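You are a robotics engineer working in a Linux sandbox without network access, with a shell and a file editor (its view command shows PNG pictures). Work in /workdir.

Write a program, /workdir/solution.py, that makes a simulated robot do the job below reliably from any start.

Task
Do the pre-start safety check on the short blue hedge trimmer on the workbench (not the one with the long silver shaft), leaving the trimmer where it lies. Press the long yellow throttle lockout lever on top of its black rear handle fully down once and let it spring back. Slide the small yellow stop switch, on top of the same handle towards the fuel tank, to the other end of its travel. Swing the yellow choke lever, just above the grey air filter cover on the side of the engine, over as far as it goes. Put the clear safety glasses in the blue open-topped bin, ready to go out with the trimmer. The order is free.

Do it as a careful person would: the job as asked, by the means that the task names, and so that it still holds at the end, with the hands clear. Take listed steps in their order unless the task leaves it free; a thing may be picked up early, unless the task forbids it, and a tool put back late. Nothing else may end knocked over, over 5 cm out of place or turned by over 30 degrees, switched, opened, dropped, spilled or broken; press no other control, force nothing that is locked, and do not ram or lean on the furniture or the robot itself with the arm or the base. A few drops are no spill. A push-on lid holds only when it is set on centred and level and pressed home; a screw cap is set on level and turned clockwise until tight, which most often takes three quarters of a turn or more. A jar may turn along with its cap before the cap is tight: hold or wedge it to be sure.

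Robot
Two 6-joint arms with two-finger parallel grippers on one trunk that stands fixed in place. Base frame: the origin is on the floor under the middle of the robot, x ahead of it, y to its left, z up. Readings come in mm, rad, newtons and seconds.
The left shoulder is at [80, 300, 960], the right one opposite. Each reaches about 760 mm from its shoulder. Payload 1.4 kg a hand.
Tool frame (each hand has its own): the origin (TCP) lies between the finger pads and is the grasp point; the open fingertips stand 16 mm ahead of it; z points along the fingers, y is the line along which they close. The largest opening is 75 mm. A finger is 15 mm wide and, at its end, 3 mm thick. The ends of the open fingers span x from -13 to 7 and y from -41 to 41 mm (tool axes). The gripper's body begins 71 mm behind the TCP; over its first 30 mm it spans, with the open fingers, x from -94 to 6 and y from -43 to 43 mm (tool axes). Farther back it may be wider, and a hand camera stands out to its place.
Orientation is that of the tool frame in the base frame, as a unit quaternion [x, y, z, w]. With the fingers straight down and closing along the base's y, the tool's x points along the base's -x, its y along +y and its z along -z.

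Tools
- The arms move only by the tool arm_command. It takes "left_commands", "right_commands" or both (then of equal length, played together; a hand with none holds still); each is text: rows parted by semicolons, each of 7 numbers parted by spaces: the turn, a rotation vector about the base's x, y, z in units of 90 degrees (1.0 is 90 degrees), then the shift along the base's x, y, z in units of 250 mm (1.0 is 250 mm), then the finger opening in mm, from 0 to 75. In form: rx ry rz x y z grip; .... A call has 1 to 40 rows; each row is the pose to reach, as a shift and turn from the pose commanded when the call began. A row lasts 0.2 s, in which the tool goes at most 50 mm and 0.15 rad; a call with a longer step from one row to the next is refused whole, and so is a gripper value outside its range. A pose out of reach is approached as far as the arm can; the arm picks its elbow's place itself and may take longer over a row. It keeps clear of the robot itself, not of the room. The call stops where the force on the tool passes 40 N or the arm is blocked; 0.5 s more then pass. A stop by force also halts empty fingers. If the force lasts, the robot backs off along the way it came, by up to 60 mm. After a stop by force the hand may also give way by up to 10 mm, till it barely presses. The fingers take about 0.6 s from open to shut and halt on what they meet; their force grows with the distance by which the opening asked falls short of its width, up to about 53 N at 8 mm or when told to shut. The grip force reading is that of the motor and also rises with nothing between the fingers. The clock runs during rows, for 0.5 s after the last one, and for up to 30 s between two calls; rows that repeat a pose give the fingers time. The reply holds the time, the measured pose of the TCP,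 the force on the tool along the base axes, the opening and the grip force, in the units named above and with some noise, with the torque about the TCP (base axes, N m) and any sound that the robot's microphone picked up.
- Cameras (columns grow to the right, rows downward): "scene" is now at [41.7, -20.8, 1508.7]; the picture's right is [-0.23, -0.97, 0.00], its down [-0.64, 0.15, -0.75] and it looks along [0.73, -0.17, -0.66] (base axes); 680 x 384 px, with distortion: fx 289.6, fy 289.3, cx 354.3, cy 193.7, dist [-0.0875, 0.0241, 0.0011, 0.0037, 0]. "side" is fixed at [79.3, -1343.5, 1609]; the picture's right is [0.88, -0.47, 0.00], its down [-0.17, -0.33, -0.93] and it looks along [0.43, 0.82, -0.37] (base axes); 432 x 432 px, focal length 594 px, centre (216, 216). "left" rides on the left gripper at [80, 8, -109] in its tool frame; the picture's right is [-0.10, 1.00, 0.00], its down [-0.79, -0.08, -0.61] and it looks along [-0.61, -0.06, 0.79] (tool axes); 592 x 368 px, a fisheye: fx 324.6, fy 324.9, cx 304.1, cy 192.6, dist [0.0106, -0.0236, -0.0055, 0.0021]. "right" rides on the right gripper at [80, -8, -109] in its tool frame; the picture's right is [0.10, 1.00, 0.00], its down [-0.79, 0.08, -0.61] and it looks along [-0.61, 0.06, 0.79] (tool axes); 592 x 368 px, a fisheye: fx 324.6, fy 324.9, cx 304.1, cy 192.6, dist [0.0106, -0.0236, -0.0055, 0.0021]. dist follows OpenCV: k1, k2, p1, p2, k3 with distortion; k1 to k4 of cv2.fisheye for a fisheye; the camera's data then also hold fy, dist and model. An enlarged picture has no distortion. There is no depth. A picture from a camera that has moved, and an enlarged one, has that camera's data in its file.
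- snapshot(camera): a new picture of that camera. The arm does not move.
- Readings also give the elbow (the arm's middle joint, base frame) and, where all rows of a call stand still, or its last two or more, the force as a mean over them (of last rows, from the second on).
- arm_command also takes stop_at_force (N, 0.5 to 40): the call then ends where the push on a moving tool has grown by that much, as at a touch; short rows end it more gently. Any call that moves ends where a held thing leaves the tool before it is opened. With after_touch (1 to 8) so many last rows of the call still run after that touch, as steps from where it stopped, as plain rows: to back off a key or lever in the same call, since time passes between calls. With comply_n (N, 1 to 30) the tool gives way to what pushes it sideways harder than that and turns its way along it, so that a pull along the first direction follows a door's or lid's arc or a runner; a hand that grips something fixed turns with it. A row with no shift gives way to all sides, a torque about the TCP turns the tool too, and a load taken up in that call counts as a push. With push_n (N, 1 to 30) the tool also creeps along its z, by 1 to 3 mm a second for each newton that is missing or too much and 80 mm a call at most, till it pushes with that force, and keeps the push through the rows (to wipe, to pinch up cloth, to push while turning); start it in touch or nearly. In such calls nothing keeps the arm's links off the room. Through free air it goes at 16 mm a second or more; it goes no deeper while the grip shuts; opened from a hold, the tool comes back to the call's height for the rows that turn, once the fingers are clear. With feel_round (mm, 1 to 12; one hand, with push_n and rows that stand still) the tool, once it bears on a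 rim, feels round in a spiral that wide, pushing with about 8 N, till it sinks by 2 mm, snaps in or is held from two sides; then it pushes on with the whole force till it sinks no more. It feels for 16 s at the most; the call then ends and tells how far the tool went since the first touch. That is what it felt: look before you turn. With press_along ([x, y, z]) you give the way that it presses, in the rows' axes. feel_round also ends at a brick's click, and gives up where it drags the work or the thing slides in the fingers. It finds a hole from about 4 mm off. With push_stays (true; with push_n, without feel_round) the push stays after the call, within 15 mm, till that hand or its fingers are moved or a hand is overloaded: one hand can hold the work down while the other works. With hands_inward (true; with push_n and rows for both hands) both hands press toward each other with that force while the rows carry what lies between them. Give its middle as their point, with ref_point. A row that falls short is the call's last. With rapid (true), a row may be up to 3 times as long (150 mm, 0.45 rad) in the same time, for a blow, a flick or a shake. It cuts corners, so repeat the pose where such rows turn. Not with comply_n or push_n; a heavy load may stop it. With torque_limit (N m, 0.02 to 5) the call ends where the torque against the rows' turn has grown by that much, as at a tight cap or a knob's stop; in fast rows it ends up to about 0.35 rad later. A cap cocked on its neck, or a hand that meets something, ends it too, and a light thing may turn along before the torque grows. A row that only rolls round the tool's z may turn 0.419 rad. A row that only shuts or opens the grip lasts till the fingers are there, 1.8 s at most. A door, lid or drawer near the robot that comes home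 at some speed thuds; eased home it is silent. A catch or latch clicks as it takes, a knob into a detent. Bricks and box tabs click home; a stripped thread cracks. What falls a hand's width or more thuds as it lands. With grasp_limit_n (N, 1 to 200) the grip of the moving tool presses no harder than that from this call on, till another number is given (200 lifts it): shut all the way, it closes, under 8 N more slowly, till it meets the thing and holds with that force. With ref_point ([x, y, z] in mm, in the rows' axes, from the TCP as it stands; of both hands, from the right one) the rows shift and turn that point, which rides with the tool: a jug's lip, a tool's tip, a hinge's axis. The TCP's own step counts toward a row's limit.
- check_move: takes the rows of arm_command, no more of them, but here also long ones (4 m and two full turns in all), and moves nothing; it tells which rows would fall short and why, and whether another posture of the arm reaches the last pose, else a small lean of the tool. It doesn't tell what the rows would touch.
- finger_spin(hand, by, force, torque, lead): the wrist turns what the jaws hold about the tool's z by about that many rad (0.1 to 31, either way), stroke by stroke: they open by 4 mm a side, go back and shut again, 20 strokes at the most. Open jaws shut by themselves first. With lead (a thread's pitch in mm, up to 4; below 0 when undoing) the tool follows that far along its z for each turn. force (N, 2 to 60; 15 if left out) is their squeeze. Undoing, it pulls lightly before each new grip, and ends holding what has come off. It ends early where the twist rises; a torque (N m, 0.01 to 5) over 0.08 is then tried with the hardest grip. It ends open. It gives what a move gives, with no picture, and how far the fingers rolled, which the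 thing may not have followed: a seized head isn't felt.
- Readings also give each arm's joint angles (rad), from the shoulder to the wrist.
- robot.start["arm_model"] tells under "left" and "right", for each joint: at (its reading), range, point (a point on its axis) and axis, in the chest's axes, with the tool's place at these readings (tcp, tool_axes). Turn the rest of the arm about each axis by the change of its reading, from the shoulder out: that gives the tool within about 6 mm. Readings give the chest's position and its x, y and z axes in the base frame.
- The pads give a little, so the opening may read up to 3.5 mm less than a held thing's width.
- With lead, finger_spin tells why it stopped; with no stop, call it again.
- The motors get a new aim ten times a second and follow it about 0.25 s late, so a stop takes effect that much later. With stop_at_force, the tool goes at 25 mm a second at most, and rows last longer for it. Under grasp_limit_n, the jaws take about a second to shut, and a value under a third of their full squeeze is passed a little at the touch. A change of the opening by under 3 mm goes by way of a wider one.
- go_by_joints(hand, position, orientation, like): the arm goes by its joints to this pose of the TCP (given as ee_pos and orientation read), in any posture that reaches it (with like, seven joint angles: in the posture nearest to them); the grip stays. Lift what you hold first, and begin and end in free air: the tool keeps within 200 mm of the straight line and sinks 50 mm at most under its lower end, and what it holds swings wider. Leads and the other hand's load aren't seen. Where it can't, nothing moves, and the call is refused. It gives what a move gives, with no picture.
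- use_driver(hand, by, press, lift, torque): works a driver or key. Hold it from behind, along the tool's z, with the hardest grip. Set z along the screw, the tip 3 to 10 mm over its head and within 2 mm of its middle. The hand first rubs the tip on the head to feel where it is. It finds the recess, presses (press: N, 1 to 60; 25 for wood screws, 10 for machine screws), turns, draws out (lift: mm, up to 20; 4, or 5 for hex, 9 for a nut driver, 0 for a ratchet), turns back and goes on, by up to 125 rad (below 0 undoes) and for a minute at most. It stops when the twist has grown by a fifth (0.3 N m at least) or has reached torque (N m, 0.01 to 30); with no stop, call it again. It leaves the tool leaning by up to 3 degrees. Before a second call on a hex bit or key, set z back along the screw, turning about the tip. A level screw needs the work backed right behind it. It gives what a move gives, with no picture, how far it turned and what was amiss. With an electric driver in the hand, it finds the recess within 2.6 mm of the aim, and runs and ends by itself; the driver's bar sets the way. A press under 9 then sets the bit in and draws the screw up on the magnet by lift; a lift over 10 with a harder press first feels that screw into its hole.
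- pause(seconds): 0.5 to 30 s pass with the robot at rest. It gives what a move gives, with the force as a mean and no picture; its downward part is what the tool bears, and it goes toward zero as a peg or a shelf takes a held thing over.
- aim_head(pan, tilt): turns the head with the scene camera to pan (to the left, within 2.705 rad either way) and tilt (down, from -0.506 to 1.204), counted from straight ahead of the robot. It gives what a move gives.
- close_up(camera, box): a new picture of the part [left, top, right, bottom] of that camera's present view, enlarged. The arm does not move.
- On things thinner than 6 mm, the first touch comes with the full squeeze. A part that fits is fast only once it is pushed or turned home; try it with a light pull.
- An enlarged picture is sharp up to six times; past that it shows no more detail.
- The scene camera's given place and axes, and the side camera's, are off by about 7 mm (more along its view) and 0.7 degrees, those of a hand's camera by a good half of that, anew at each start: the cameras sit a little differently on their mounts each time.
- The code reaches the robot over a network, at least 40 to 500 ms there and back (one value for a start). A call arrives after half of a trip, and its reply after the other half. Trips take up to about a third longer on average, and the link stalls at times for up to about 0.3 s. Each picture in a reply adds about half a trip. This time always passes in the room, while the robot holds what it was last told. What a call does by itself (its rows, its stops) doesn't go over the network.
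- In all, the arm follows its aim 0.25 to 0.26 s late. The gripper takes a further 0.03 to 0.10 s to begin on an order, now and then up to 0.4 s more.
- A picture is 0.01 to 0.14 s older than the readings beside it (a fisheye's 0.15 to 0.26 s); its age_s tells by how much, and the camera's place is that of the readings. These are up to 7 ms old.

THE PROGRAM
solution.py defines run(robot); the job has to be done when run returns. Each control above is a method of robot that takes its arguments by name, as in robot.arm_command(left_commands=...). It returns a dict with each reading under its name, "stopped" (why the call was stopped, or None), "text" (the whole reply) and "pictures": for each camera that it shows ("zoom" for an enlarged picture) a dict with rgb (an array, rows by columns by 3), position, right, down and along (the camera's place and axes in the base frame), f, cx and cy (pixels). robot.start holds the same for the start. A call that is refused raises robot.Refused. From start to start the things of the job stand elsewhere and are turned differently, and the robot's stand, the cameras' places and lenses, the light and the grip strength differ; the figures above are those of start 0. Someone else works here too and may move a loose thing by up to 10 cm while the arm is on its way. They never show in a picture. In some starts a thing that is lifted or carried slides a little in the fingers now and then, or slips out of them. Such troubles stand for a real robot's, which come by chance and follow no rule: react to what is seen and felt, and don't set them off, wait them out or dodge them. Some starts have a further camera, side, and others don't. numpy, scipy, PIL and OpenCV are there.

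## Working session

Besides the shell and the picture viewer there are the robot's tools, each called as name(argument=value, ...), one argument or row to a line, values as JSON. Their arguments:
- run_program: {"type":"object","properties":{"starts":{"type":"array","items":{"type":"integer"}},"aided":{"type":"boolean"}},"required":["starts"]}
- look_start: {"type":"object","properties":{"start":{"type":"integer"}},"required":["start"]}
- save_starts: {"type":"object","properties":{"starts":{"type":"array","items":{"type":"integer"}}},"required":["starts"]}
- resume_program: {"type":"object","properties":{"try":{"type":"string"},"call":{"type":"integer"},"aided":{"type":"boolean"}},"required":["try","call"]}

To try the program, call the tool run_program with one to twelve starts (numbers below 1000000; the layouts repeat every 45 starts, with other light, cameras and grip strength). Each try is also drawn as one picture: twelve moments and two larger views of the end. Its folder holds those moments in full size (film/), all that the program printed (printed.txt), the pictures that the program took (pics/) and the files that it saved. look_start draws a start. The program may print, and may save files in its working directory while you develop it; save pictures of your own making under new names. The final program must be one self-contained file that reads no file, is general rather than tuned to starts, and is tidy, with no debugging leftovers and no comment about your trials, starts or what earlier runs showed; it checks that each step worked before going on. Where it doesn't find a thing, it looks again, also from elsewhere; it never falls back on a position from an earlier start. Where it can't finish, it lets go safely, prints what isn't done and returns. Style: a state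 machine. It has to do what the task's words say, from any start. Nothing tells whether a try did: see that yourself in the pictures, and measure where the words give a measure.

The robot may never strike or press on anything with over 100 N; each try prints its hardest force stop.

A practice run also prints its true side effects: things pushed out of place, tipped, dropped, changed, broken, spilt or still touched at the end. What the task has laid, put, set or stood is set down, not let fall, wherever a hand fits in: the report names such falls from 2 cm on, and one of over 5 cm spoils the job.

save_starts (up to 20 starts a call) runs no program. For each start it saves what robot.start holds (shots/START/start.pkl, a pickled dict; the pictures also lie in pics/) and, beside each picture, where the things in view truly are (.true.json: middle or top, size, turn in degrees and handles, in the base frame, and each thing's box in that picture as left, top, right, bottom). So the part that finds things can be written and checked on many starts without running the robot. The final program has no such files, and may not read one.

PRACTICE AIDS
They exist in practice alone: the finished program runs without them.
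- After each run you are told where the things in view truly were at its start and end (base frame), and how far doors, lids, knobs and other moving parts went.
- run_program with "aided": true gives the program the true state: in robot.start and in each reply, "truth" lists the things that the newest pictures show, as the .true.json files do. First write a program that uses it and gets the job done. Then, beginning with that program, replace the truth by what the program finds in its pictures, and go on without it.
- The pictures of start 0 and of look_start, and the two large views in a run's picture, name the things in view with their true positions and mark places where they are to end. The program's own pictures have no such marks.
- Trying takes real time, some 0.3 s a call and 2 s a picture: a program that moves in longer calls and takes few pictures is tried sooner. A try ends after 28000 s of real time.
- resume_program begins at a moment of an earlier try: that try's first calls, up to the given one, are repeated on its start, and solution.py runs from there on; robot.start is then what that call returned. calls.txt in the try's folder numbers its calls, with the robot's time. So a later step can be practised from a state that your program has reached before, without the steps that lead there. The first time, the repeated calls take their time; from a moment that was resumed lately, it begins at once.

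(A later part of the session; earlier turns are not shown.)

run_program(
  starts=[720,721,722,723,724,725,726,727,728,729,730,731],
)

```text
start 720: the program ran to its end; ended at 193 s after 111 calls; force stops 0; side effects: none; picture: runs/075_start720/film.png
truly, at the start (base frame, mm): short hedge trimmer throttle lockout lever middle [690.0, 194.0, 1046.0], turned to -0.0 degrees (shut 0.0, open 9.0); short hedge trimmer stop switch middle [690.0, 135.0, 1065.0], slid to -0.0 (shut 0.0, open 11.0); short hedge trimmer choke lever middle [628.0, -77.0, 1065.0], turned to 0.0 degrees (shut 0.0, open 45.0); safety glasses middle [502.0, -185.0, 941.0], turned 76.0 degrees; parts bin middle [656.0, -563.0, 982.0], turned -96.0 degrees; safety glasses left temple middle [471.0, -181.0, 947.0], turned to -0.0 degrees (shut 0.0, open 88.0); safety glasses right temple middle [480.0, -175.0, 947.0], turned to 0.0 degrees (shut 0.0, open 88.0); short hedge trimmer throttle trigger middle [690.0, 156.0, 1012.0], turned to -0.0 degrees (shut 0.0, open 22.0); short hedge trimmer filter cover knob middle [586.0, -71.0, 1023.0], turned to 0.0 degrees (shut 0.0, open 90.0); short hedge trimmer air filter cover middle [601.0, -71.0, 1024.0], turned to 0.0 degrees (shut 0.0, open 100.0); short hedge trimmer spark plug boot middle [655.0, -146.0, 1036.0], turned to -0.0 degrees (shut 0.0, open 38.0); short hedge trimmer primer bulb middle [632.0, -18.0, 995.0], slid to -0.0 (shut 0.0, open 6.0); short hedge trimmer fuel cap middle [690.0, 54.0, 1062.0], turned -90.0 degrees; short hedge trimmer starter handle middle [645.0, 19.0, 1123.0], slid to -0.0 (shut 0.0, open 450.0)
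truly, at the end (base frame, mm): short hedge trimmer throttle lockout lever middle [690.0, 194.0, 1046.0], turned to -0.0 degrees (shut 0.0, open 9.0); short hedge trimmer stop switch middle [690.0, 124.0, 1067.0], slid to 11.0 (shut 0.0, open 11.0); short hedge trimmer choke lever middle [620.0, -70.0, 1065.0], turned to 45.0 degrees (shut 0.0, open 45.0); safety glasses middle [642.0, -577.0, 945.0], turned 1.0 degrees; parts bin middle [656.0, -563.0, 982.0], turned -96.0 degrees
truly, parts that move: short hedge trimmer throttle lockout lever turns from 0 (shut) to 9 (open) degrees: -0 at the start, -0 to 8.9 on the way, -0 at the end; short hedge trimmer stop switch slides from 0 (shut) to 11 (open) mm: -0 at the start, -0 to 11 on the way, 11 at the end; short hedge trimmer choke lever turns from 0 (shut) to 45 (open) degrees: 0 at the start, 0 to 45 on the way, 45 at the end; safety glasses left temple turns from 0 (shut) to 88 (open) degrees: -0 at the start, -0 to 0.4 on the way, -0 at the end; safety glasses right temple turns from 0 (shut) to 88 (open) degrees: 0 at the start, 0 to 0.2 on the way, 0 at the end; short hedge trimmer throttle trigger turns from 0 (shut) to 22 (open) degrees: -0 at the start, -0 to -0 on the way, -0 at the end; short hedge trimmer filter cover knob turns from 0 (shut) to 90 (open) degrees: 0 at the start, 0 to 0 on the way, 0 at the end; short hedge trimmer air filter cover turns from 0 (shut) to 100 (open) degrees: 0 at the start, 0 to 0 on the way, 0 at the end
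The whole job is done.

start 721: the program ran to its end; ended at 182 s after 119 calls; force stops 0; side effects: none; picture: runs/075_start721/film.png
truly, at the start (base frame, mm): short hedge trimmer throttle lockout lever middle [690.0, 280.0, 1046.0], turned to -0.0 degrees (shut 0.0, open 9.0); short hedge trimmer stop switch middle [690.0, 221.0, 1065.0], slid to -0.0 (shut 0.0, open 11.0); short hedge trimmer choke lever middle [628.0, 9.0, 1065.0], turned to 0.0 degrees (shut 0.0, open 45.0); safety glasses middle [547.0, -215.0, 941.0], turned -177.0 degrees; parts bin middle [610.0, -404.0, 982.0], turned 38.0 degrees; safety glasses right temple middle [544.0, -239.0, 947.0], turned to -0.0 degrees (shut 0.0, open 88.0); safety glasses left temple middle [553.0, -246.0, 947.0], turned to -0.0 degrees (shut 0.0, open 88.0); short hedge trimmer throttle trigger middle [690.0, 242.0, 1012.0], turned to -0.0 degrees (shut 0.0, open 22.0); short hedge trimmer primer bulb middle [632.0, 68.0, 995.0], slid to -0.0 (shut 0.0, open 6.0); short hedge trimmer filter cover knob middle [586.0, 15.0, 1023.0], turned to 0.0 degrees (shut 0.0, open 90.0); short hedge trimmer air filter cover middle [601.0, 15.0, 1024.0], turned to 0.0 degrees (shut 0.0, open 100.0); short hedge trimmer fuel cap middle [690.0, 140.0, 1062.0], turned -90.0 degrees; short hedge trimmer starter handle middle [645.0, 105.0, 1123.0], slid to -0.0 (shut 0.0, open 450.0); short hedge trimmer middle [692.0, 96.0, 1024.0], turned -90.0 degrees; short hedge trimmer spark plug boot middle [655.0, -60.0, 1036.0], turned to -0.0 degrees (shut 0.0, open 38.0)
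truly, at the end (base frame, mm): short hedge trimmer throttle lockout lever middle [690.0, 280.0, 1046.0], turned to -0.0 degrees (shut 0.0, open 9.0); short hedge trimmer stop switch middle [690.0, 210.0, 1067.0], slid to 11.0 (shut 0.0, open 11.0); short hedge trimmer choke lever middle [620.0, 16.0, 1065.0], turned to 45.0 degrees (shut 0.0, open 45.0); safety glasses middle [598.0, -391.0, 945.0], turned 124.0 degrees; parts bin middle [610.0, -404.0, 982.0], turned 38.0 degrees
truly, parts that move: short hedge trimmer throttle lockout lever turns from 0 (shut) to 9 (open) degrees: -0 at the start, -0 to 9 on the way, -0 at the end; short hedge trimmer stop switch slides from 0 (shut) to 11 (open) mm: -0 at the start, -0 to 11 on the way, 11 at the end; short hedge trimmer choke lever turns from 0 (shut) to 45 (open) degrees: 0 at the start, 0 to 45 on the way, 45 at the end; safety glasses right temple turns from 0 (shut) to 88 (open) degrees: -0 at the start, -0 to 0.1 on the way, 0 at the end; safety glasses left temple turns from 0 (shut) to 88 (open) degrees: -0 at the start, -0 to 0.1 on the way, 0.1 at the end; short hedge trimmer throttle trigger turns from 0 (shut) to 22 (open) degrees: -0 at the start, -0 to -0 on the way, -0 at the end; short hedge trimmer primer bulb slides from 0 (shut) to 6 (open) mm: -0 at the start, -0 to -0 on the way, -0 at the end; short hedge trimmer filter cover knob turns from 0 (shut) to 90 (open) degrees: 0 at the start, 0 to 0 on the way, 0 at the end
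The whole job is done.

start 722: the program ran to its end; ended at 175 s after 119 calls; force stops 0; side effects: none; picture: runs/075_start722/film.png
truly, at the start (base frame, mm): short hedge trimmer throttle lockout lever middle [690.0, 310.0, 1046.0], turned to -0.0 degrees (shut 0.0, open 9.0); short hedge trimmer stop switch middle [690.0, 251.0, 1065.0], slid to -0.0 (shut 0.0, open 11.0); short hedge trimmer choke lever middle [628.0, 39.0, 1065.0], turned to 0.0 degrees (shut 0.0, open 45.0); safety glasses middle [541.0, -123.0, 941.0], turned 93.0 degrees; parts bin middle [599.0, -405.0, 982.0], turned -40.0 degrees; safety glasses left temple middle [510.0, -130.0, 947.0], turned to -0.0 degrees (shut 0.0, open 88.0); safety glasses right temple middle [517.0, -120.0, 947.0], turned to -0.0 degrees (shut 0.0, open 88.0); short hedge trimmer throttle trigger middle [690.0, 272.0, 1012.0], turned to -0.0 degrees (shut 0.0, open 22.0); short hedge trimmer primer bulb middle [632.0, 98.0, 995.0], slid to -0.0 (shut 0.0, open 6.0); short hedge trimmer filter cover knob middle [586.0, 45.0, 1023.0], turned to 0.0 degrees (shut 0.0, open 90.0); short hedge trimmer air filter cover middle [601.0, 45.0, 1024.0], turned to 0.0 degrees (shut 0.0, open 100.0); short hedge trimmer fuel cap middle [690.0, 170.0, 1062.0], turned -90.0 degrees; short hedge trimmer starter handle middle [645.0, 135.0, 1123.0], slid to -0.0 (shut 0.0, open 450.0); short hedge trimmer spark plug boot middle [655.0, -30.0, 1036.0], turned to -0.0 degrees (shut 0.0, open 38.0); short hedge trimmer middle [692.0, 126.0, 1024.0], turned -90.0 degrees
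truly, at the end (base frame, mm): short hedge trimmer throttle lockout lever middle [690.0, 310.0, 1046.0], turned to -0.0 degrees (shut 0.0, open 9.0); short hedge trimmer stop switch middle [690.0, 240.0, 1067.0], slid to 11.0 (shut 0.0, open 11.0); short hedge trimmer choke lever middle [620.0, 46.0, 1065.0], turned to 45.0 degrees (shut 0.0, open 45.0); safety glasses middle [614.0, -402.0, 945.0], turned 62.0 degrees; parts bin middle [599.0, -405.0, 982.0], turned -39.0 degrees
truly, parts that move: short hedge trimmer throttle lockout lever turns from 0 (shut) to 9 (open) degrees: -0 at the start, -0 to 9 on the way, -0 at the end; short hedge trimmer stop switch slides from 0 (shut) to 11 (open) mm: -0 at the start, -0 to 11 on the way, 11 at the end; short hedge trimmer choke lever turns from 0 (shut) to 45 (open) degrees: 0 at the start, 0 to 45 on the way, 45 at the end; safety glasses left temple turns from 0 (shut) to 88 (open) degrees: -0 at the start, -0 to 3.2 on the way, 2.1 at the end; safety glasses right temple turns from 0 (shut) to 88 (open) degrees: -0 at the start, -0 to 2.3 on the way, 1.5 at the end; short hedge trimmer throttle trigger turns from 0 (shut) to 22 (open) degrees: -0 at the start, -0 to -0 on the way, -0 at the end; short hedge trimmer primer bulb slides from 0 (shut) to 6 (open) mm: -0 at the start, -0 to -0 on the way, -0 at the end; short hedge trimmer filter cover knob turns from 0 (shut) to 90 (open) degrees: 0 at the start, 0 to 0 on the way, 0 at the end
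The whole job is done.

start 723: the program ran to its end; ended at 170 s after 115 calls; force stops 0; side effects: none; picture: runs/075_start723/film.png
truly, at the start (base frame, mm): short hedge trimmer throttle lockout lever middle [590.0, 341.0, 1046.0], turned to -0.0 degrees (shut 0.0, open 9.0); short hedge trimmer stop switch middle [590.0, 282.0, 1065.0], slid to -0.0 (shut 0.0, open 11.0); short hedge trimmer choke lever middle [528.0, 70.0, 1065.0], turned to 0.0 degrees (shut 0.0, open 45.0); safety glasses middle [431.0, -153.0, 941.0], turned 175.0 degrees; parts bin middle [494.0, -311.0, 982.0], turned -108.0 degrees; short hedge trimmer throttle trigger middle [590.0, 303.0, 1012.0], turned to -0.0 degrees (shut 0.0, open 22.0); short hedge trimmer filter cover knob middle [486.0, 76.0, 1023.0], turned to 0.0 degrees (shut 0.0, open 90.0); short hedge trimmer starter handle middle [545.0, 166.0, 1123.0], slid to -0.0 (shut 0.0, open 450.0); short hedge trimmer air filter cover middle [501.0, 76.0, 1024.0], turned to 0.0 degrees (shut 0.0, open 100.0); short hedge trimmer fuel cap middle [590.0, 201.0, 1062.0], turned -90.0 degrees; safety glasses left temple middle [433.0, -184.0, 947.0], turned to -0.0 degrees (shut 0.0, open 88.0); safety glasses right temple middle [425.0, -177.0, 947.0], turned to -0.0 degrees (shut 0.0, open 88.0); short hedge trimmer middle [592.0, 157.0, 1024.0], turned -90.0 degrees; short hedge trimmer spark plug boot middle [555.0, 1.0, 1036.0], turned to -0.0 degrees (shut 0.0, open 38.0)
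truly, at the end (base frame, mm): short hedge trimmer throttle lockout lever middle [590.0, 341.0, 1046.0], turned to -0.0 degrees (shut 0.0, open 9.0); short hedge trimmer stop switch middle [590.0, 271.0, 1067.0], slid to 11.0 (shut 0.0, open 11.0); short hedge trimmer choke lever middle [520.0, 77.0, 1065.0], turned to 45.0 degrees (shut 0.0, open 45.0); safety glasses middle [473.0, -300.0, 945.0], turned 174.0 degrees; parts bin middle [494.0, -311.0, 982.0], turned -108.0 degrees; safety glasses right temple middle [466.0, -323.0, 951.0], turned to 0.0 degrees (shut 0.0, open 88.0); safety glasses left temple middle [474.0, -331.0, 951.0], turned to -0.0 degrees (shut 0.0, open 88.0)
truly, parts that move: short hedge trimmer throttle lockout lever turns from 0 (shut) to 9 (open) degrees: -0 at the start, -0 to 9 on the way, -0 at the end; short hedge trimmer stop switch slides from 0 (shut) to 11 (open) mm: -0 at the start, -0 to 11 on the way, 11 at the end; short hedge trimmer choke lever turns from 0 (shut) to 45 (open) degrees: 0 at the start, 0 to 45 on the way, 45 at the end; short hedge trimmer throttle trigger turns from 0 (shut) to 22 (open) degrees: -0 at the start, -0 to -0 on the way, -0 at the end; short hedge trimmer filter cover knob turns from 0 (shut) to 90 (open) degrees: 0 at the start, 0 to 0 on the way, 0 at the end; short hedge trimmer starter handle slides from 0 (shut) to 450 (open) mm: -0 at the start, -0 to -0 on the way, -0 at the end; short hedge trimmer air filter cover turns from 0 (shut) to 100 (open) degrees: 0 at the start, 0 to 0 on the way, 0 at the end; safety glasses left temple turns from 0 (shut) to 88 (open) degrees: -0 at the start, -0 to 0.1 on the way, -0 at the end
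The whole job is done.

start 724: the program ran to its end; ended at 192 s after 113 calls; force stops 0; side effects: none; picture: runs/075_start724/film.png
truly, at the start (base frame, mm): short hedge trimmer throttle lockout lever middle [690.0, 350.0, 1046.0], turned to -0.0 degrees (shut 0.0, open 9.0); short hedge trimmer stop switch middle [690.0, 291.0, 1065.0], slid to -0.0 (shut 0.0, open 11.0); short hedge trimmer choke lever middle [628.0, 79.0, 1065.0], turned to 0.0 degrees (shut 0.0, open 45.0); safety glasses middle [528.0, -68.0, 941.0], turned -103.0 degrees; parts bin middle [614.0, -343.0, 982.0], turned 124.0 degrees; short hedge trimmer primer bulb middle [632.0, 138.0, 995.0], slid to -0.0 (shut 0.0, open 6.0); short hedge trimmer filter cover knob middle [586.0, 85.0, 1023.0], turned to 0.0 degrees (shut 0.0, open 90.0); short hedge trimmer throttle trigger middle [690.0, 312.0, 1012.0], turned to -0.0 degrees (shut 0.0, open 22.0); short hedge trimmer air filter cover middle [601.0, 85.0, 1024.0], turned to 0.0 degrees (shut 0.0, open 100.0); safety glasses right temple middle [550.0, -78.0, 947.0], turned to -0.0 degrees (shut 0.0, open 88.0); safety glasses left temple middle [559.0, -71.0, 947.0], turned to -0.0 degrees (shut 0.0, open 88.0); short hedge trimmer fuel cap middle [690.0, 210.0, 1062.0], turned -90.0 degrees; short hedge trimmer starter handle middle [645.0, 175.0, 1123.0], slid to -0.0 (shut 0.0, open 450.0); short hedge trimmer middle [692.0, 166.0, 1024.0], turned -90.0 degrees; short hedge trimmer spark plug boot middle [655.0, 10.0, 1036.0], turned to -0.0 degrees (shut 0.0, open 38.0)
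truly, at the end (base frame, mm): short hedge trimmer throttle lockout lever middle [690.0, 350.0, 1046.0], turned to -0.0 degrees (shut 0.0, open 9.0); short hedge trimmer stop switch middle [690.0, 280.0, 1067.0], slid to 11.0 (shut 0.0, open 11.0); short hedge trimmer choke lever middle [620.0, 86.0, 1065.0], turned to 45.0 degrees (shut 0.0, open 45.0); safety glasses middle [629.0, -333.0, 945.0], turned -105.0 degrees; parts bin middle [614.0, -343.0, 982.0], turned 124.0 degrees
truly, parts that move: short hedge trimmer throttle lockout lever turns from 0 (shut) to 9 (open) degrees: -0 at the start, -0 to 9 on the way, -0 at the end; short hedge trimmer stop switch slides from 0 (shut) to 11 (open) mm: -0 at the start, -0 to 11 on the way, 11 at the end; short hedge trimmer choke lever turns from 0 (shut) to 45 (open) degrees: 0 at the start, 0 to 45 on the way, 45 at the end; short hedge trimmer primer bulb slides from 0 (shut) to 6 (open) mm: -0 at the start, -0 to -0 on the way, -0 at the end; short hedge trimmer filter cover knob turns from 0 (shut) to 90 (open) degrees: 0 at the start, 0 to 0 on the way, 0 at the end; short hedge trimmer throttle trigger turns from 0 (shut) to 22 (open) degrees: -0 at the start, -0 to -0 on the way, -0 at the end; short hedge trimmer air filter cover turns from 0 (shut) to 100 (open) degrees: 0 at the start, 0 to 0 on the way, 0 at the end; safety glasses right temple turns from 0 (shut) to 88 (open) degrees: -0 at the start, -0 to 0.3 on the way, -0 at the end
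The whole job is done.

start 725: the program ran to its end; ended at 175 s after 131 calls; force stops 0; side effects: none; picture: runs/075_start725/film.png
truly, at the start (base frame, mm): short hedge trimmer throttle lockout lever middle [590.0, 172.0, 1046.0], turned to -0.0 degrees (shut 0.0, open 9.0); short hedge trimmer stop switch middle [590.0, 113.0, 1065.0], slid to -0.0 (shut 0.0, open 11.0); short hedge trimmer choke lever middle [528.0, -99.0, 1065.0], turned to 0.0 degrees (shut 0.0, open 45.0); safety glasses middle [410.0, -226.0, 941.0], turned -67.0 degrees; parts bin middle [545.0, -572.0, 982.0], turned -12.0 degrees; safety glasses right temple middle [433.0, -221.0, 947.0], turned to -0.0 degrees (shut 0.0, open 88.0); safety glasses left temple middle [436.0, -210.0, 947.0], turned to -0.0 degrees (shut 0.0, open 88.0); short hedge trimmer throttle trigger middle [590.0, 134.0, 1012.0], turned to -0.0 degrees (shut 0.0, open 22.0); short hedge trimmer spark plug boot middle [555.0, -168.0, 1036.0], turned to -0.0 degrees (shut 0.0, open 38.0); short hedge trimmer filter cover knob middle [486.0, -93.0, 1023.0], turned to 0.0 degrees (shut 0.0, open 90.0); short hedge trimmer air filter cover middle [501.0, -93.0, 1024.0], turned to 0.0 degrees (shut 0.0, open 100.0); short hedge trimmer primer bulb middle [532.0, -40.0, 995.0], slid to -0.0 (shut 0.0, open 6.0); short hedge trimmer fuel cap middle [590.0, 32.0, 1062.0], turned -90.0 degrees; short hedge trimmer middle [592.0, -12.0, 1024.0], turned -90.0 degrees
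truly, at the end (base frame, mm): short hedge trimmer throttle lockout lever middle [585.0, 170.0, 1046.0], turned to -0.0 degrees (shut 0.0, open 9.0); short hedge trimmer stop switch middle [592.0, 100.0, 1067.0], slid to 11.0 (shut 0.0, open 11.0); short hedge trimmer choke lever middle [539.0, -100.0, 1065.0], turned to 45.0 degrees (shut 0.0, open 45.0); safety glasses middle [555.0, -569.0, 945.0], turned -74.0 degrees; parts bin middle [545.0, -572.0, 982.0], turned -12.0 degrees
truly, parts that move: short hedge trimmer throttle lockout lever turns from 0 (shut) to 9 (open) degrees: -0 at the start, -0 to 9 on the way, -0 at the end; short hedge trimmer stop switch slides from 0 (shut) to 11 (open) mm: -0 at the start, -0 to 11 on the way, 11 at the end; short hedge trimmer choke lever turns from 0 (shut) to 45 (open) degrees: 0 at the start, 0 to 45 on the way, 45 at the end; safety glasses right temple turns from 0 (shut) to 88 (open) degrees: -0 at the start, -0 to 0.2 on the way, -0 at the end; safety glasses left temple turns from 0 (shut) to 88 (open) degrees: -0 at the start, -0 to 0.1 on the way, -0 at the end; short hedge trimmer throttle trigger turns from 0 (shut) to 22 (open) degrees: -0 at the start, -0 to -0 on the way, -0 at the end; short hedge trimmer spark plug boot turns from 0 (shut) to 38 (open) degrees: -0 at the start, -0 to -0 on the way, -0 at the end; short hedge trimmer filter cover knob turns from 0 (shut) to 90 (open) degrees: 0 at the start, 0 to 0 on the way, 0 at the end
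The whole job is done.

start 726: the program ran to its end; ended at 215 s after 117 calls; force stops 0; side effects: none; picture: runs/075_start726/film.png
truly, at the start (base frame, mm): short hedge trimmer throttle lockout lever middle [690.0, 327.0, 1046.0], turned to -0.0 degrees (shut 0.0, open 9.0); short hedge trimmer choke lever middle [628.0, 56.0, 1065.0], turned to 0.0 degrees (shut 0.0, open 45.0); safety glasses middle [515.0, -66.0, 941.0], turned -65.0 degrees; parts bin middle [646.0, -426.0, 982.0], turned 63.0 degrees; safety glasses right temple middle [539.0, -60.0, 947.0], turned to -0.0 degrees (shut 0.0, open 88.0); safety glasses left temple middle [541.0, -49.0, 947.0], turned to -0.0 degrees (shut 0.0, open 88.0); short hedge trimmer throttle trigger middle [690.0, 289.0, 1012.0], turned to -0.0 degrees (shut 0.0, open 22.0); short hedge trimmer primer bulb middle [632.0, 115.0, 995.0], slid to -0.0 (shut 0.0, open 6.0); short hedge trimmer filter cover knob middle [586.0, 62.0, 1023.0], turned to 0.0 degrees (shut 0.0, open 90.0); short hedge trimmer air filter cover middle [601.0, 62.0, 1024.0], turned to 0.0 degrees (shut 0.0, open 100.0); short hedge trimmer fuel cap middle [690.0, 187.0, 1062.0], turned -90.0 degrees; short hedge trimmer starter handle middle [645.0, 152.0, 1123.0], slid to -0.0 (shut 0.0, open 450.0); short hedge trimmer middle [692.0, 143.0, 1024.0], turned -90.0 degrees; short hedge trimmer spark plug boot middle [655.0, -13.0, 1036.0], turned to -0.0 degrees (shut 0.0, open 38.0)
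truly, at the end (base frame, mm): short hedge trimmer throttle lockout lever middle [690.0, 327.0, 1046.0], turned to -0.0 degrees (shut 0.0, open 9.0); short hedge trimmer stop switch middle [690.0, 257.0, 1067.0], slid to 11.0 (shut 0.0, open 11.0); short hedge trimmer choke lever middle [620.0, 63.0, 1065.0], turned to 45.0 degrees (shut 0.0, open 45.0); safety glasses middle [670.0, -451.0, 945.0], turned 176.0 degrees; parts bin middle [646.0, -426.0, 982.0], turned 63.0 degrees
truly, parts that move: short hedge trimmer throttle lockout lever turns from 0 (shut) to 9 (open) degrees: -0 at the start, -0 to 9 on the way, -0 at the end; short hedge trimmer choke lever turns from 0 (shut) to 45 (open) degrees: 0 at the start, 0 to 45 on the way, 45 at the end; safety glasses right temple turns from 0 (shut) to 88 (open) degrees: -0 at the start, -0 to 0.1 on the way, 0.1 at the end; safety glasses left temple turns from 0 (shut) to 88 (open) degrees: -0 at the start, -0 to 0.1 on the way, 0 at the end; short hedge trimmer throttle trigger turns from 0 (shut) to 22 (open) degrees: -0 at the start, -0 to -0 on the way, -0 at the end; short hedge trimmer primer bulb slides from 0 (shut) to 6 (open) mm: -0 at the start, -0 to -0 on the way, -0 at the end; short hedge trimmer filter cover knob turns from 0 (shut) to 90 (open) degrees: 0 at the start, 0 to 0 on the way, 0 at the end; short hedge trimmer air filter cover turns from 0 (shut) to 100 (open) degrees: 0 at the start, 0 to 0 on the way, 0 at the end
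The whole job is done.

start 727: the program ran to its end; ended at 280 s after 170 calls; force stops 0; side effects: none; picture: runs/075_start727/film.png
truly, at the start (base frame, mm): short hedge trimmer throttle lockout lever middle [740.0, 209.0, 1046.0], turned to -0.0 degrees (shut 0.0, open 9.0); short hedge trimmer stop switch middle [740.0, 150.0, 1065.0], slid to -0.0 (shut 0.0, open 11.0); short hedge trimmer choke lever middle [678.0, -62.0, 1065.0], turned to 0.0 degrees (shut 0.0, open 45.0); safety glasses middle [588.0, -116.0, 941.0], turned 86.0 degrees; parts bin middle [626.0, -400.0, 982.0], turned -49.0 degrees; safety glasses left temple middle [557.0, -118.0, 947.0], turned to -0.0 degrees (shut 0.0, open 88.0); safety glasses right temple middle [564.0, -110.0, 947.0], turned to -0.0 degrees (shut 0.0, open 88.0); short hedge trimmer filter cover knob middle [636.0, -56.0, 1023.0], turned to 0.0 degrees (shut 0.0, open 90.0); short hedge trimmer air filter cover middle [651.0, -56.0, 1024.0], turned to 0.0 degrees (shut 0.0, open 100.0); short hedge trimmer throttle trigger middle [740.0, 171.0, 1012.0], turned to -0.0 degrees (shut 0.0, open 22.0); short hedge trimmer spark plug boot middle [705.0, -131.0, 1036.0], turned to -0.0 degrees (shut 0.0, open 38.0); short hedge trimmer primer bulb middle [682.0, -3.0, 995.0], slid to -0.0 (shut 0.0, open 6.0)
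truly, at the end (base frame, mm): short hedge trimmer throttle lockout lever middle [740.0, 209.0, 1046.0], turned to -0.0 degrees (shut 0.0, open 9.0); short hedge trimmer stop switch middle [740.0, 139.0, 1067.0], slid to 11.0 (shut 0.0, open 11.0); short hedge trimmer choke lever middle [670.0, -55.0, 1065.0], turned to 45.0 degrees (shut 0.0, open 45.0); safety glasses middle [625.0, -397.0, 945.0], turned 53.0 degrees; parts bin middle [626.0, -400.0, 982.0], turned -49.0 degrees
truly, parts that move: short hedge trimmer throttle lockout lever turns from 0 (shut) to 9 (open) degrees: -0 at the start, -0 to 8.9 on the way, -0 at the end; short hedge trimmer stop switch slides from 0 (shut) to 11 (open) mm: -0 at the start, -0 to 11 on the way, 11 at the end; short hedge trimmer choke lever turns from 0 (shut) to 45 (open) degrees: 0 at the start, 0 to 45 on the way, 45 at the end; safety glasses left temple turns from 0 (shut) to 88 (open) degrees: -0 at the start, -0 to 0.9 on the way, 0.1 at the end; safety glasses right temple turns from 0 (shut) to 88 (open) degrees: -0 at the start, -0 to 1.2 on the way, 0.7 at the end; short hedge trimmer filter cover knob turns from 0 (shut) to 90 (open) degrees: 0 at the start, 0 to 0 on the way, 0 at the end; short hedge trimmer air filter cover turns from 0 (shut) to 100 (open) degrees: 0 at the start, 0 to 0 on the way, 0 at the end; short hedge trimmer throttle trigger turns from 0 (shut) to 22 (open) degrees: -0 at the start, -0 to -0 on the way, -0 at the end
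Trouble: the hand could not be lined up with the glasses.
The whole job is done.

start 728: the program ran to its end; ended at 178 s after 111 calls; force stops 0; side effects: none; picture: runs/075_start728/film.png
truly, at the start (base frame, mm): short hedge trimmer throttle lockout lever middle [590.0, 305.0, 1046.0], turned to -0.0 degrees (shut 0.0, open 9.0); short hedge trimmer stop switch middle [590.0, 246.0, 1065.0], slid to -0.0 (shut 0.0, open 11.0); short hedge trimmer choke lever middle [528.0, 34.0, 1065.0], turned to 0.0 degrees (shut 0.0, open 45.0); safety glasses middle [412.0, -128.0, 941.0], turned 61.0 degrees; parts bin middle [621.0, -302.0, 982.0], turned 151.0 degrees; safety glasses left temple middle [383.0, -117.0, 947.0], turned to -0.0 degrees (shut 0.0, open 88.0); safety glasses right temple middle [393.0, -112.0, 947.0], turned to 0.0 degrees (shut 0.0, open 88.0); short hedge trimmer throttle trigger middle [590.0, 267.0, 1012.0], turned to -0.0 degrees (shut 0.0, open 22.0); short hedge trimmer primer bulb middle [532.0, 93.0, 995.0], slid to -0.0 (shut 0.0, open 6.0); short hedge trimmer filter cover knob middle [486.0, 40.0, 1023.0], turned to 0.0 degrees (shut 0.0, open 90.0); short hedge trimmer air filter cover middle [501.0, 40.0, 1024.0], turned to 0.0 degrees (shut 0.0, open 100.0); short hedge trimmer fuel cap middle [590.0, 165.0, 1062.0], turned -90.0 degrees; short hedge trimmer starter handle middle [545.0, 130.0, 1123.0], slid to -0.0 (shut 0.0, open 450.0); short hedge trimmer spark plug boot middle [555.0, -35.0, 1036.0], turned to -0.0 degrees (shut 0.0, open 38.0); short hedge trimmer middle [592.0, 121.0, 1024.0], turned -90.0 degrees
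truly, at the end (base frame, mm): short hedge trimmer throttle lockout lever middle [590.0, 305.0, 1046.0], turned to -0.0 degrees (shut 0.0, open 9.0); short hedge trimmer stop switch middle [590.0, 235.0, 1067.0], slid to 11.0 (shut 0.0, open 11.0); short hedge trimmer choke lever middle [520.0, 41.0, 1065.0], turned to 45.0 degrees (shut 0.0, open 45.0); safety glasses middle [634.0, -318.0, 945.0], turned 66.0 degrees; parts bin middle [621.0, -302.0, 982.0], turned 151.0 degrees
truly, parts that move: short hedge trimmer throttle lockout lever turns from 0 (shut) to 9 (open) degrees: -0 at the start, -0 to 9 on the way, -0 at the end; short hedge trimmer stop switch slides from 0 (shut) to 11 (open) mm: -0 at the start, -0 to 11 on the way, 11 at the end; short hedge trimmer choke lever turns from 0 (shut) to 45 (open) degrees: 0 at the start, 0 to 45 on the way, 45 at the end; safety glasses left temple turns from 0 (shut) to 88 (open) degrees: -0 at the start, -0 to 0.3 on the way, -0 at the end; safety glasses right temple turns from 0 (shut) to 88 (open) degrees: 0 at the start, 0 to 0.3 on the way, 0.2 at the end; short hedge trimmer throttle trigger turns from 0 (shut) to 22 (open) degrees: -0 at the start, -0 to -0 on the way, -0 at the end; short hedge trimmer primer bulb slides from 0 (shut) to 6 (open) mm: -0 at the start, -0 to -0 on the way, -0 at the end; short hedge trimmer filter cover knob turns from 0 (shut) to 90 (open) degrees: 0 at the start, 0 to 0 on the way, 0 at the end
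The whole job is done.

start 729: the program ran to its end; ended at 177 s after 117 calls; force stops 0; side effects: none; picture: runs/075_start729/film.png
truly, at the start (base frame, mm): short hedge trimmer throttle lockout lever middle [690.0, 265.0, 1046.0], turned to -0.0 degrees (shut 0.0, open 9.0); short hedge trimmer stop switch middle [690.0, 206.0, 1065.0], slid to -0.0 (shut 0.0, open 11.0); short hedge trimmer choke lever middle [628.0, -6.0, 1065.0], turned to 0.0 degrees (shut 0.0, open 45.0); safety glasses middle [498.0, -90.0, 941.0], turned 74.0 degrees; parts bin middle [673.0, -403.0, 982.0], turned -71.0 degrees; safety glasses left temple middle [467.0, -86.0, 947.0], turned to -0.0 degrees (shut 0.0, open 88.0); safety glasses right temple middle [476.0, -79.0, 947.0], turned to 0.0 degrees (shut 0.0, open 88.0); short hedge trimmer throttle trigger middle [690.0, 227.0, 1012.0], turned to -0.0 degrees (shut 0.0, open 22.0); short hedge trimmer primer bulb middle [632.0, 53.0, 995.0], slid to -0.0 (shut 0.0, open 6.0); short hedge trimmer spark plug boot middle [655.0, -75.0, 1036.0], turned to -0.0 degrees (shut 0.0, open 38.0); short hedge trimmer filter cover knob middle [586.0, 0.0, 1023.0], turned to 0.0 degrees (shut 0.0, open 90.0); short hedge trimmer air filter cover middle [601.0, 0.0, 1024.0], turned to 0.0 degrees (shut 0.0, open 100.0); short hedge trimmer fuel cap middle [690.0, 125.0, 1062.0], turned -90.0 degrees; short hedge trimmer starter handle middle [645.0, 90.0, 1123.0], slid to -0.0 (shut 0.0, open 450.0); short hedge trimmer middle [692.0, 81.0, 1024.0], turned -90.0 degrees
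truly, at the end (base frame, mm): short hedge trimmer throttle lockout lever middle [690.0, 265.0, 1046.0], turned to -0.0 degrees (shut 0.0, open 9.0); short hedge trimmer stop switch middle [690.0, 195.0, 1067.0], slid to 11.0 (shut 0.0, open 11.0); short hedge trimmer choke lever middle [620.0, 1.0, 1065.0], turned to 45.0 degrees (shut 0.0, open 45.0); safety glasses middle [679.0, -410.0, 945.0], turned 28.0 degrees; parts bin middle [673.0, -403.0, 982.0], turned -71.0 degrees
truly, parts that move: short hedge trimmer throttle lockout lever turns from 0 (shut) to 9 (open) degrees: -0 at the start, -0 to 9 on the way, -0 at the end; short hedge trimmer stop switch slides from 0 (shut) to 11 (open) mm: -0 at the start, -0 to 11 on the way, 11 at the end; short hedge trimmer choke lever turns from 0 (shut) to 45 (open) degrees: 0 at the start, 0 to 45 on the way, 45 at the end; safety glasses left temple turns from 0 (shut) to 88 (open) degrees: -0 at the start, -0 to 0.6 on the way, -0 at the end; safety glasses right temple turns from 0 (shut) to 88 (open) degrees: 0 at the start, 0 to 0.1 on the way, -0 at the end; short hedge trimmer throttle trigger turns from 0 (shut) to 22 (open) degrees: -0 at the start, -0 to -0 on the way, -0 at the end; short hedge trimmer primer bulb slides from 0 (shut) to 6 (open) mm: -0 at the start, -0 to -0 on the way, -0 at the end; short hedge trimmer spark plug boot turns from 0 (shut) to 38 (open) degrees: -0 at the start, -0 to -0 on the way, -0 at the end
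The whole job is done.

start 730: the program ran to its end; ended at 198 s after 122 calls; force stops 0; side effects: none; picture: runs/075_start730/film.png
truly, at the start (base frame, mm): short hedge trimmer throttle lockout lever middle [690.0, 285.0, 1046.0], turned to -0.0 degrees (shut 0.0, open 9.0); short hedge trimmer stop switch middle [690.0, 226.0, 1065.0], slid to -0.0 (shut 0.0, open 11.0); short hedge trimmer choke lever middle [628.0, 14.0, 1065.0], turned to 0.0 degrees (shut 0.0, open 45.0); safety glasses middle [567.0, -247.0, 941.0], turned -171.0 degrees; parts bin middle [699.0, -420.0, 982.0], turned -110.0 degrees; safety glasses right temple middle [567.0, -271.0, 947.0], turned to -0.0 degrees (shut 0.0, open 88.0); safety glasses left temple middle [576.0, -277.0, 947.0], turned to -0.0 degrees (shut 0.0, open 88.0); short hedge trimmer throttle trigger middle [690.0, 247.0, 1012.0], turned to -0.0 degrees (shut 0.0, open 22.0); short hedge trimmer primer bulb middle [632.0, 73.0, 995.0], slid to -0.0 (shut 0.0, open 6.0); short hedge trimmer filter cover knob middle [586.0, 20.0, 1023.0], turned to 0.0 degrees (shut 0.0, open 90.0); short hedge trimmer air filter cover middle [601.0, 20.0, 1024.0], turned to 0.0 degrees (shut 0.0, open 100.0); short hedge trimmer fuel cap middle [690.0, 145.0, 1062.0], turned -90.0 degrees; short hedge trimmer spark plug boot middle [655.0, -55.0, 1036.0], turned to -0.0 degrees (shut 0.0, open 38.0); short hedge trimmer starter handle middle [645.0, 110.0, 1123.0], slid to -0.0 (shut 0.0, open 450.0); short hedge trimmer middle [692.0, 101.0, 1024.0], turned -90.0 degrees
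truly, at the end (base frame, mm): short hedge trimmer throttle lockout lever middle [690.0, 285.0, 1046.0], turned to -0.0 degrees (shut 0.0, open 9.0); short hedge trimmer stop switch middle [690.0, 215.0, 1067.0], slid to 11.0 (shut 0.0, open 11.0); short hedge trimmer choke lever middle [620.0, 21.0, 1065.0], turned to 45.0 degrees (shut 0.0, open 45.0); safety glasses middle [677.0, -409.0, 945.0], turned 168.0 degrees; parts bin middle [699.0, -420.0, 982.0], turned -110.0 degrees
truly, parts that move: short hedge trimmer throttle lockout lever turns from 0 (shut) to 9 (open) degrees: -0 at the start, -0 to 9 on the way, -0 at the end; short hedge trimmer stop switch slides from 0 (shut) to 11 (open) mm: -0 at the start, -0 to 11 on the way, 11 at the end; short hedge trimmer choke lever turns from 0 (shut) to 45 (open) degrees: 0 at the start, 0 to 45 on the way, 45 at the end; safety glasses right temple turns from 0 (shut) to 88 (open) degrees: -0 at the start, -0 to -0 on the way, -0 at the end; safety glasses left temple turns from 0 (shut) to 88 (open) degrees: -0 at the start, -0 to -0 on the way, -0 at the end; short hedge trimmer throttle trigger turns from 0 (shut) to 22 (open) degrees: -0 at the start, -0 to -0 on the way, -0 at the end; short hedge trimmer primer bulb slides from 0 (shut) to 6 (open) mm: -0 at the start, -0 to -0 on the way, -0 at the end; short hedge trimmer filter cover knob turns from 0 (shut) to 90 (open) degrees: 0 at the start, 0 to 0 on the way, 0 at the end
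The whole job is done.

start 731: the program ran to its end; ended at 173 s after 110 calls; force stops 0; side effects: none; picture: runs/075_start731/film.png
truly, at the start (base frame, mm): short hedge trimmer throttle lockout lever middle [590.0, 262.0, 1046.0], turned to -0.0 degrees (shut 0.0, open 9.0); short hedge trimmer stop switch middle [590.0, 203.0, 1065.0], slid to -0.0 (shut 0.0, open 11.0); short hedge trimmer choke lever middle [528.0, -9.0, 1065.0], turned to 0.0 degrees (shut 0.0, open 45.0); safety glasses middle [460.0, -188.0, 941.0], turned -90.0 degrees; parts bin middle [519.0, -402.0, 982.0], turned -92.0 degrees; safety glasses right temple middle [483.0, -192.0, 947.0], turned to -0.0 degrees (shut 0.0, open 88.0); safety glasses left temple middle [490.0, -184.0, 947.0], turned to -0.0 degrees (shut 0.0, open 88.0); short hedge trimmer throttle trigger middle [590.0, 224.0, 1012.0], turned to -0.0 degrees (shut 0.0, open 22.0); short hedge trimmer filter cover knob middle [486.0, -3.0, 1023.0], turned to 0.0 degrees (shut 0.0, open 90.0); short hedge trimmer spark plug boot middle [555.0, -78.0, 1036.0], turned to -0.0 degrees (shut 0.0, open 38.0); short hedge trimmer air filter cover middle [501.0, -3.0, 1024.0], turned to 0.0 degrees (shut 0.0, open 100.0); short hedge trimmer primer bulb middle [532.0, 50.0, 995.0], slid to -0.0 (shut 0.0, open 6.0); short hedge trimmer fuel cap middle [590.0, 122.0, 1062.0], turned -90.0 degrees; short hedge trimmer starter handle middle [545.0, 87.0, 1123.0], slid to -0.0 (shut 0.0, open 450.0); short hedge trimmer middle [592.0, 78.0, 1024.0], turned -90.0 degrees
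truly, at the end (base frame, mm): short hedge trimmer throttle lockout lever middle [590.0, 262.0, 1046.0], turned to -0.0 degrees (shut 0.0, open 9.0); short hedge trimmer stop switch middle [590.0, 192.0, 1067.0], slid to 11.0 (shut 0.0, open 11.0); short hedge trimmer choke lever middle [520.0, -2.0, 1065.0], turned to 45.0 degrees (shut 0.0, open 45.0); safety glasses middle [508.0, -390.0, 945.0], turned -7.0 degrees; parts bin middle [519.0, -402.0, 982.0], turned -92.0 degrees; safety glasses left temple middle [508.0, -359.0, 951.0], turned to 0.0 degrees (shut 0.0, open 88.0); safety glasses right temple middle [516.0, -367.0, 951.0], turned to 0.0 degrees (shut 0.0, open 88.0)
truly, parts that move: short hedge trimmer throttle lockout lever turns from 0 (shut) to 9 (open) degrees: -0 at the start, -0 to 9 on the way, -0 at the end; short hedge trimmer stop switch slides from 0 (shut) to 11 (open) mm: -0 at the start, -0 to 11 on the way, 11 at the end; short hedge trimmer choke lever turns from 0 (shut) to 45 (open) degrees: 0 at the start, 0 to 45 on the way, 45 at the end; safety glasses right temple turns from 0 (shut) to 88 (open) degrees: -0 at the start, -0 to 0.1 on the way, 0 at the end; safety glasses left temple turns from 0 (shut) to 88 (open) degrees: -0 at the start, -0 to 0.1 on the way, 0 at the end; short hedge trimmer throttle trigger turns from 0 (shut) to 22 (open) degrees: -0 at the start, -0 to -0 on the way, -0 at the end; short hedge trimmer filter cover knob turns from 0 (shut) to 90 (open) degrees: 0 at the start, 0 to 0 on the way, 0 at the end; short hedge trimmer spark plug boot turns from 0 (shut) to 38 (open) degrees: -0 at the start, -0 to -0 on the way, -0 at the end
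The whole job is done.
```

```bash
cd /workdir/runs/075_start725; ls; ls film; cut -c1-220 calls.txt | sed -n 55,131p
```

```text
calls.txt
film
film.png
pics
printed.txt
solution.py
00_0s.png
01_12s.png
02_21s.png
03_44s.png
04_57s.png
05_71s.png
06_93s.png
07_107s.png
08_129s.png
09_145s.png
10_173s.png
11_175s.png
55 92.7 s close_up
56 100.7 s arm_command
57 100.8 s snapshot
58 102.8 s arm_command
59 103.5 s arm_command
60 103.6 s snapshot
61 104.5 s arm_command
62 104.5 s snapshot
63 105.8 s arm_command
64 106.6 s arm_command
65 106.6 s snapshot
66 109.9 s arm_command
67 110.0 s snapshot
68 111.6 s arm_command
69 114.2 s arm_command
70 114.2 s snapshot
71 118.3 s arm_command
72 118.4 s snapshot
73 120.4 s arm_command
74 121.1 s arm_command
75 121.9 s arm_command
76 122.0 s snapshot
77 123.0 s arm_command
78 123.1 s snapshot
79 124.3 s arm_command
80 125.4 s arm_command
81 126.1 s arm_command
82 126.2 s snapshot
83 129.5 s arm_command
84 131.1 s arm_command
85 133.4 s arm_command
86 133.5 s snapshot
87 137.5 s arm_command
88 137.6 s snapshot
89 139.4 s arm_command
90 139.5 s snapshot
91 140.8 s arm_command
92 141.6 s arm_command
93 141.6 s snapshot
94 142.5 s arm_command
95 142.6 s snapshot
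96 143.9 s arm_command
97 144.9 s arm_command
98 145.6 s arm_command
99 145.7 s snapshot
100 146.8 s arm_command
101 147.6 s arm_command
102 148.4 s arm_command
103 148.4 s snapshot
104 149.5 s arm_command
105 150.3 s arm_command
106 151.1 s arm_command
107 151.1 s snapshot
108 152.2 s arm_command
109 153.0 s arm_command
110 153.9 s arm_command
111 153.9 s snapshot
112 154.8 s arm_command
113 155.6 s arm_command
114 155.7 s snapshot
115 157.3 s arm_command
116 158.1 s arm_command
117 158.9 s arm_command
118 159.6 s arm_command
119 160.4 s arm_command
120 161.2 s arm_command
121 161.9 s arm_command
122 162.7 s arm_command
123 163.5 s arm_command
124 164.2 s arm_command
125 165.0 s arm_command
126 165.9 s arm_command
127 167.5 s arm_command
128 173.0 s arm_command
129 174.4 s aim_head
130 174.4 s snapshot
131 174.9 s close_up
```

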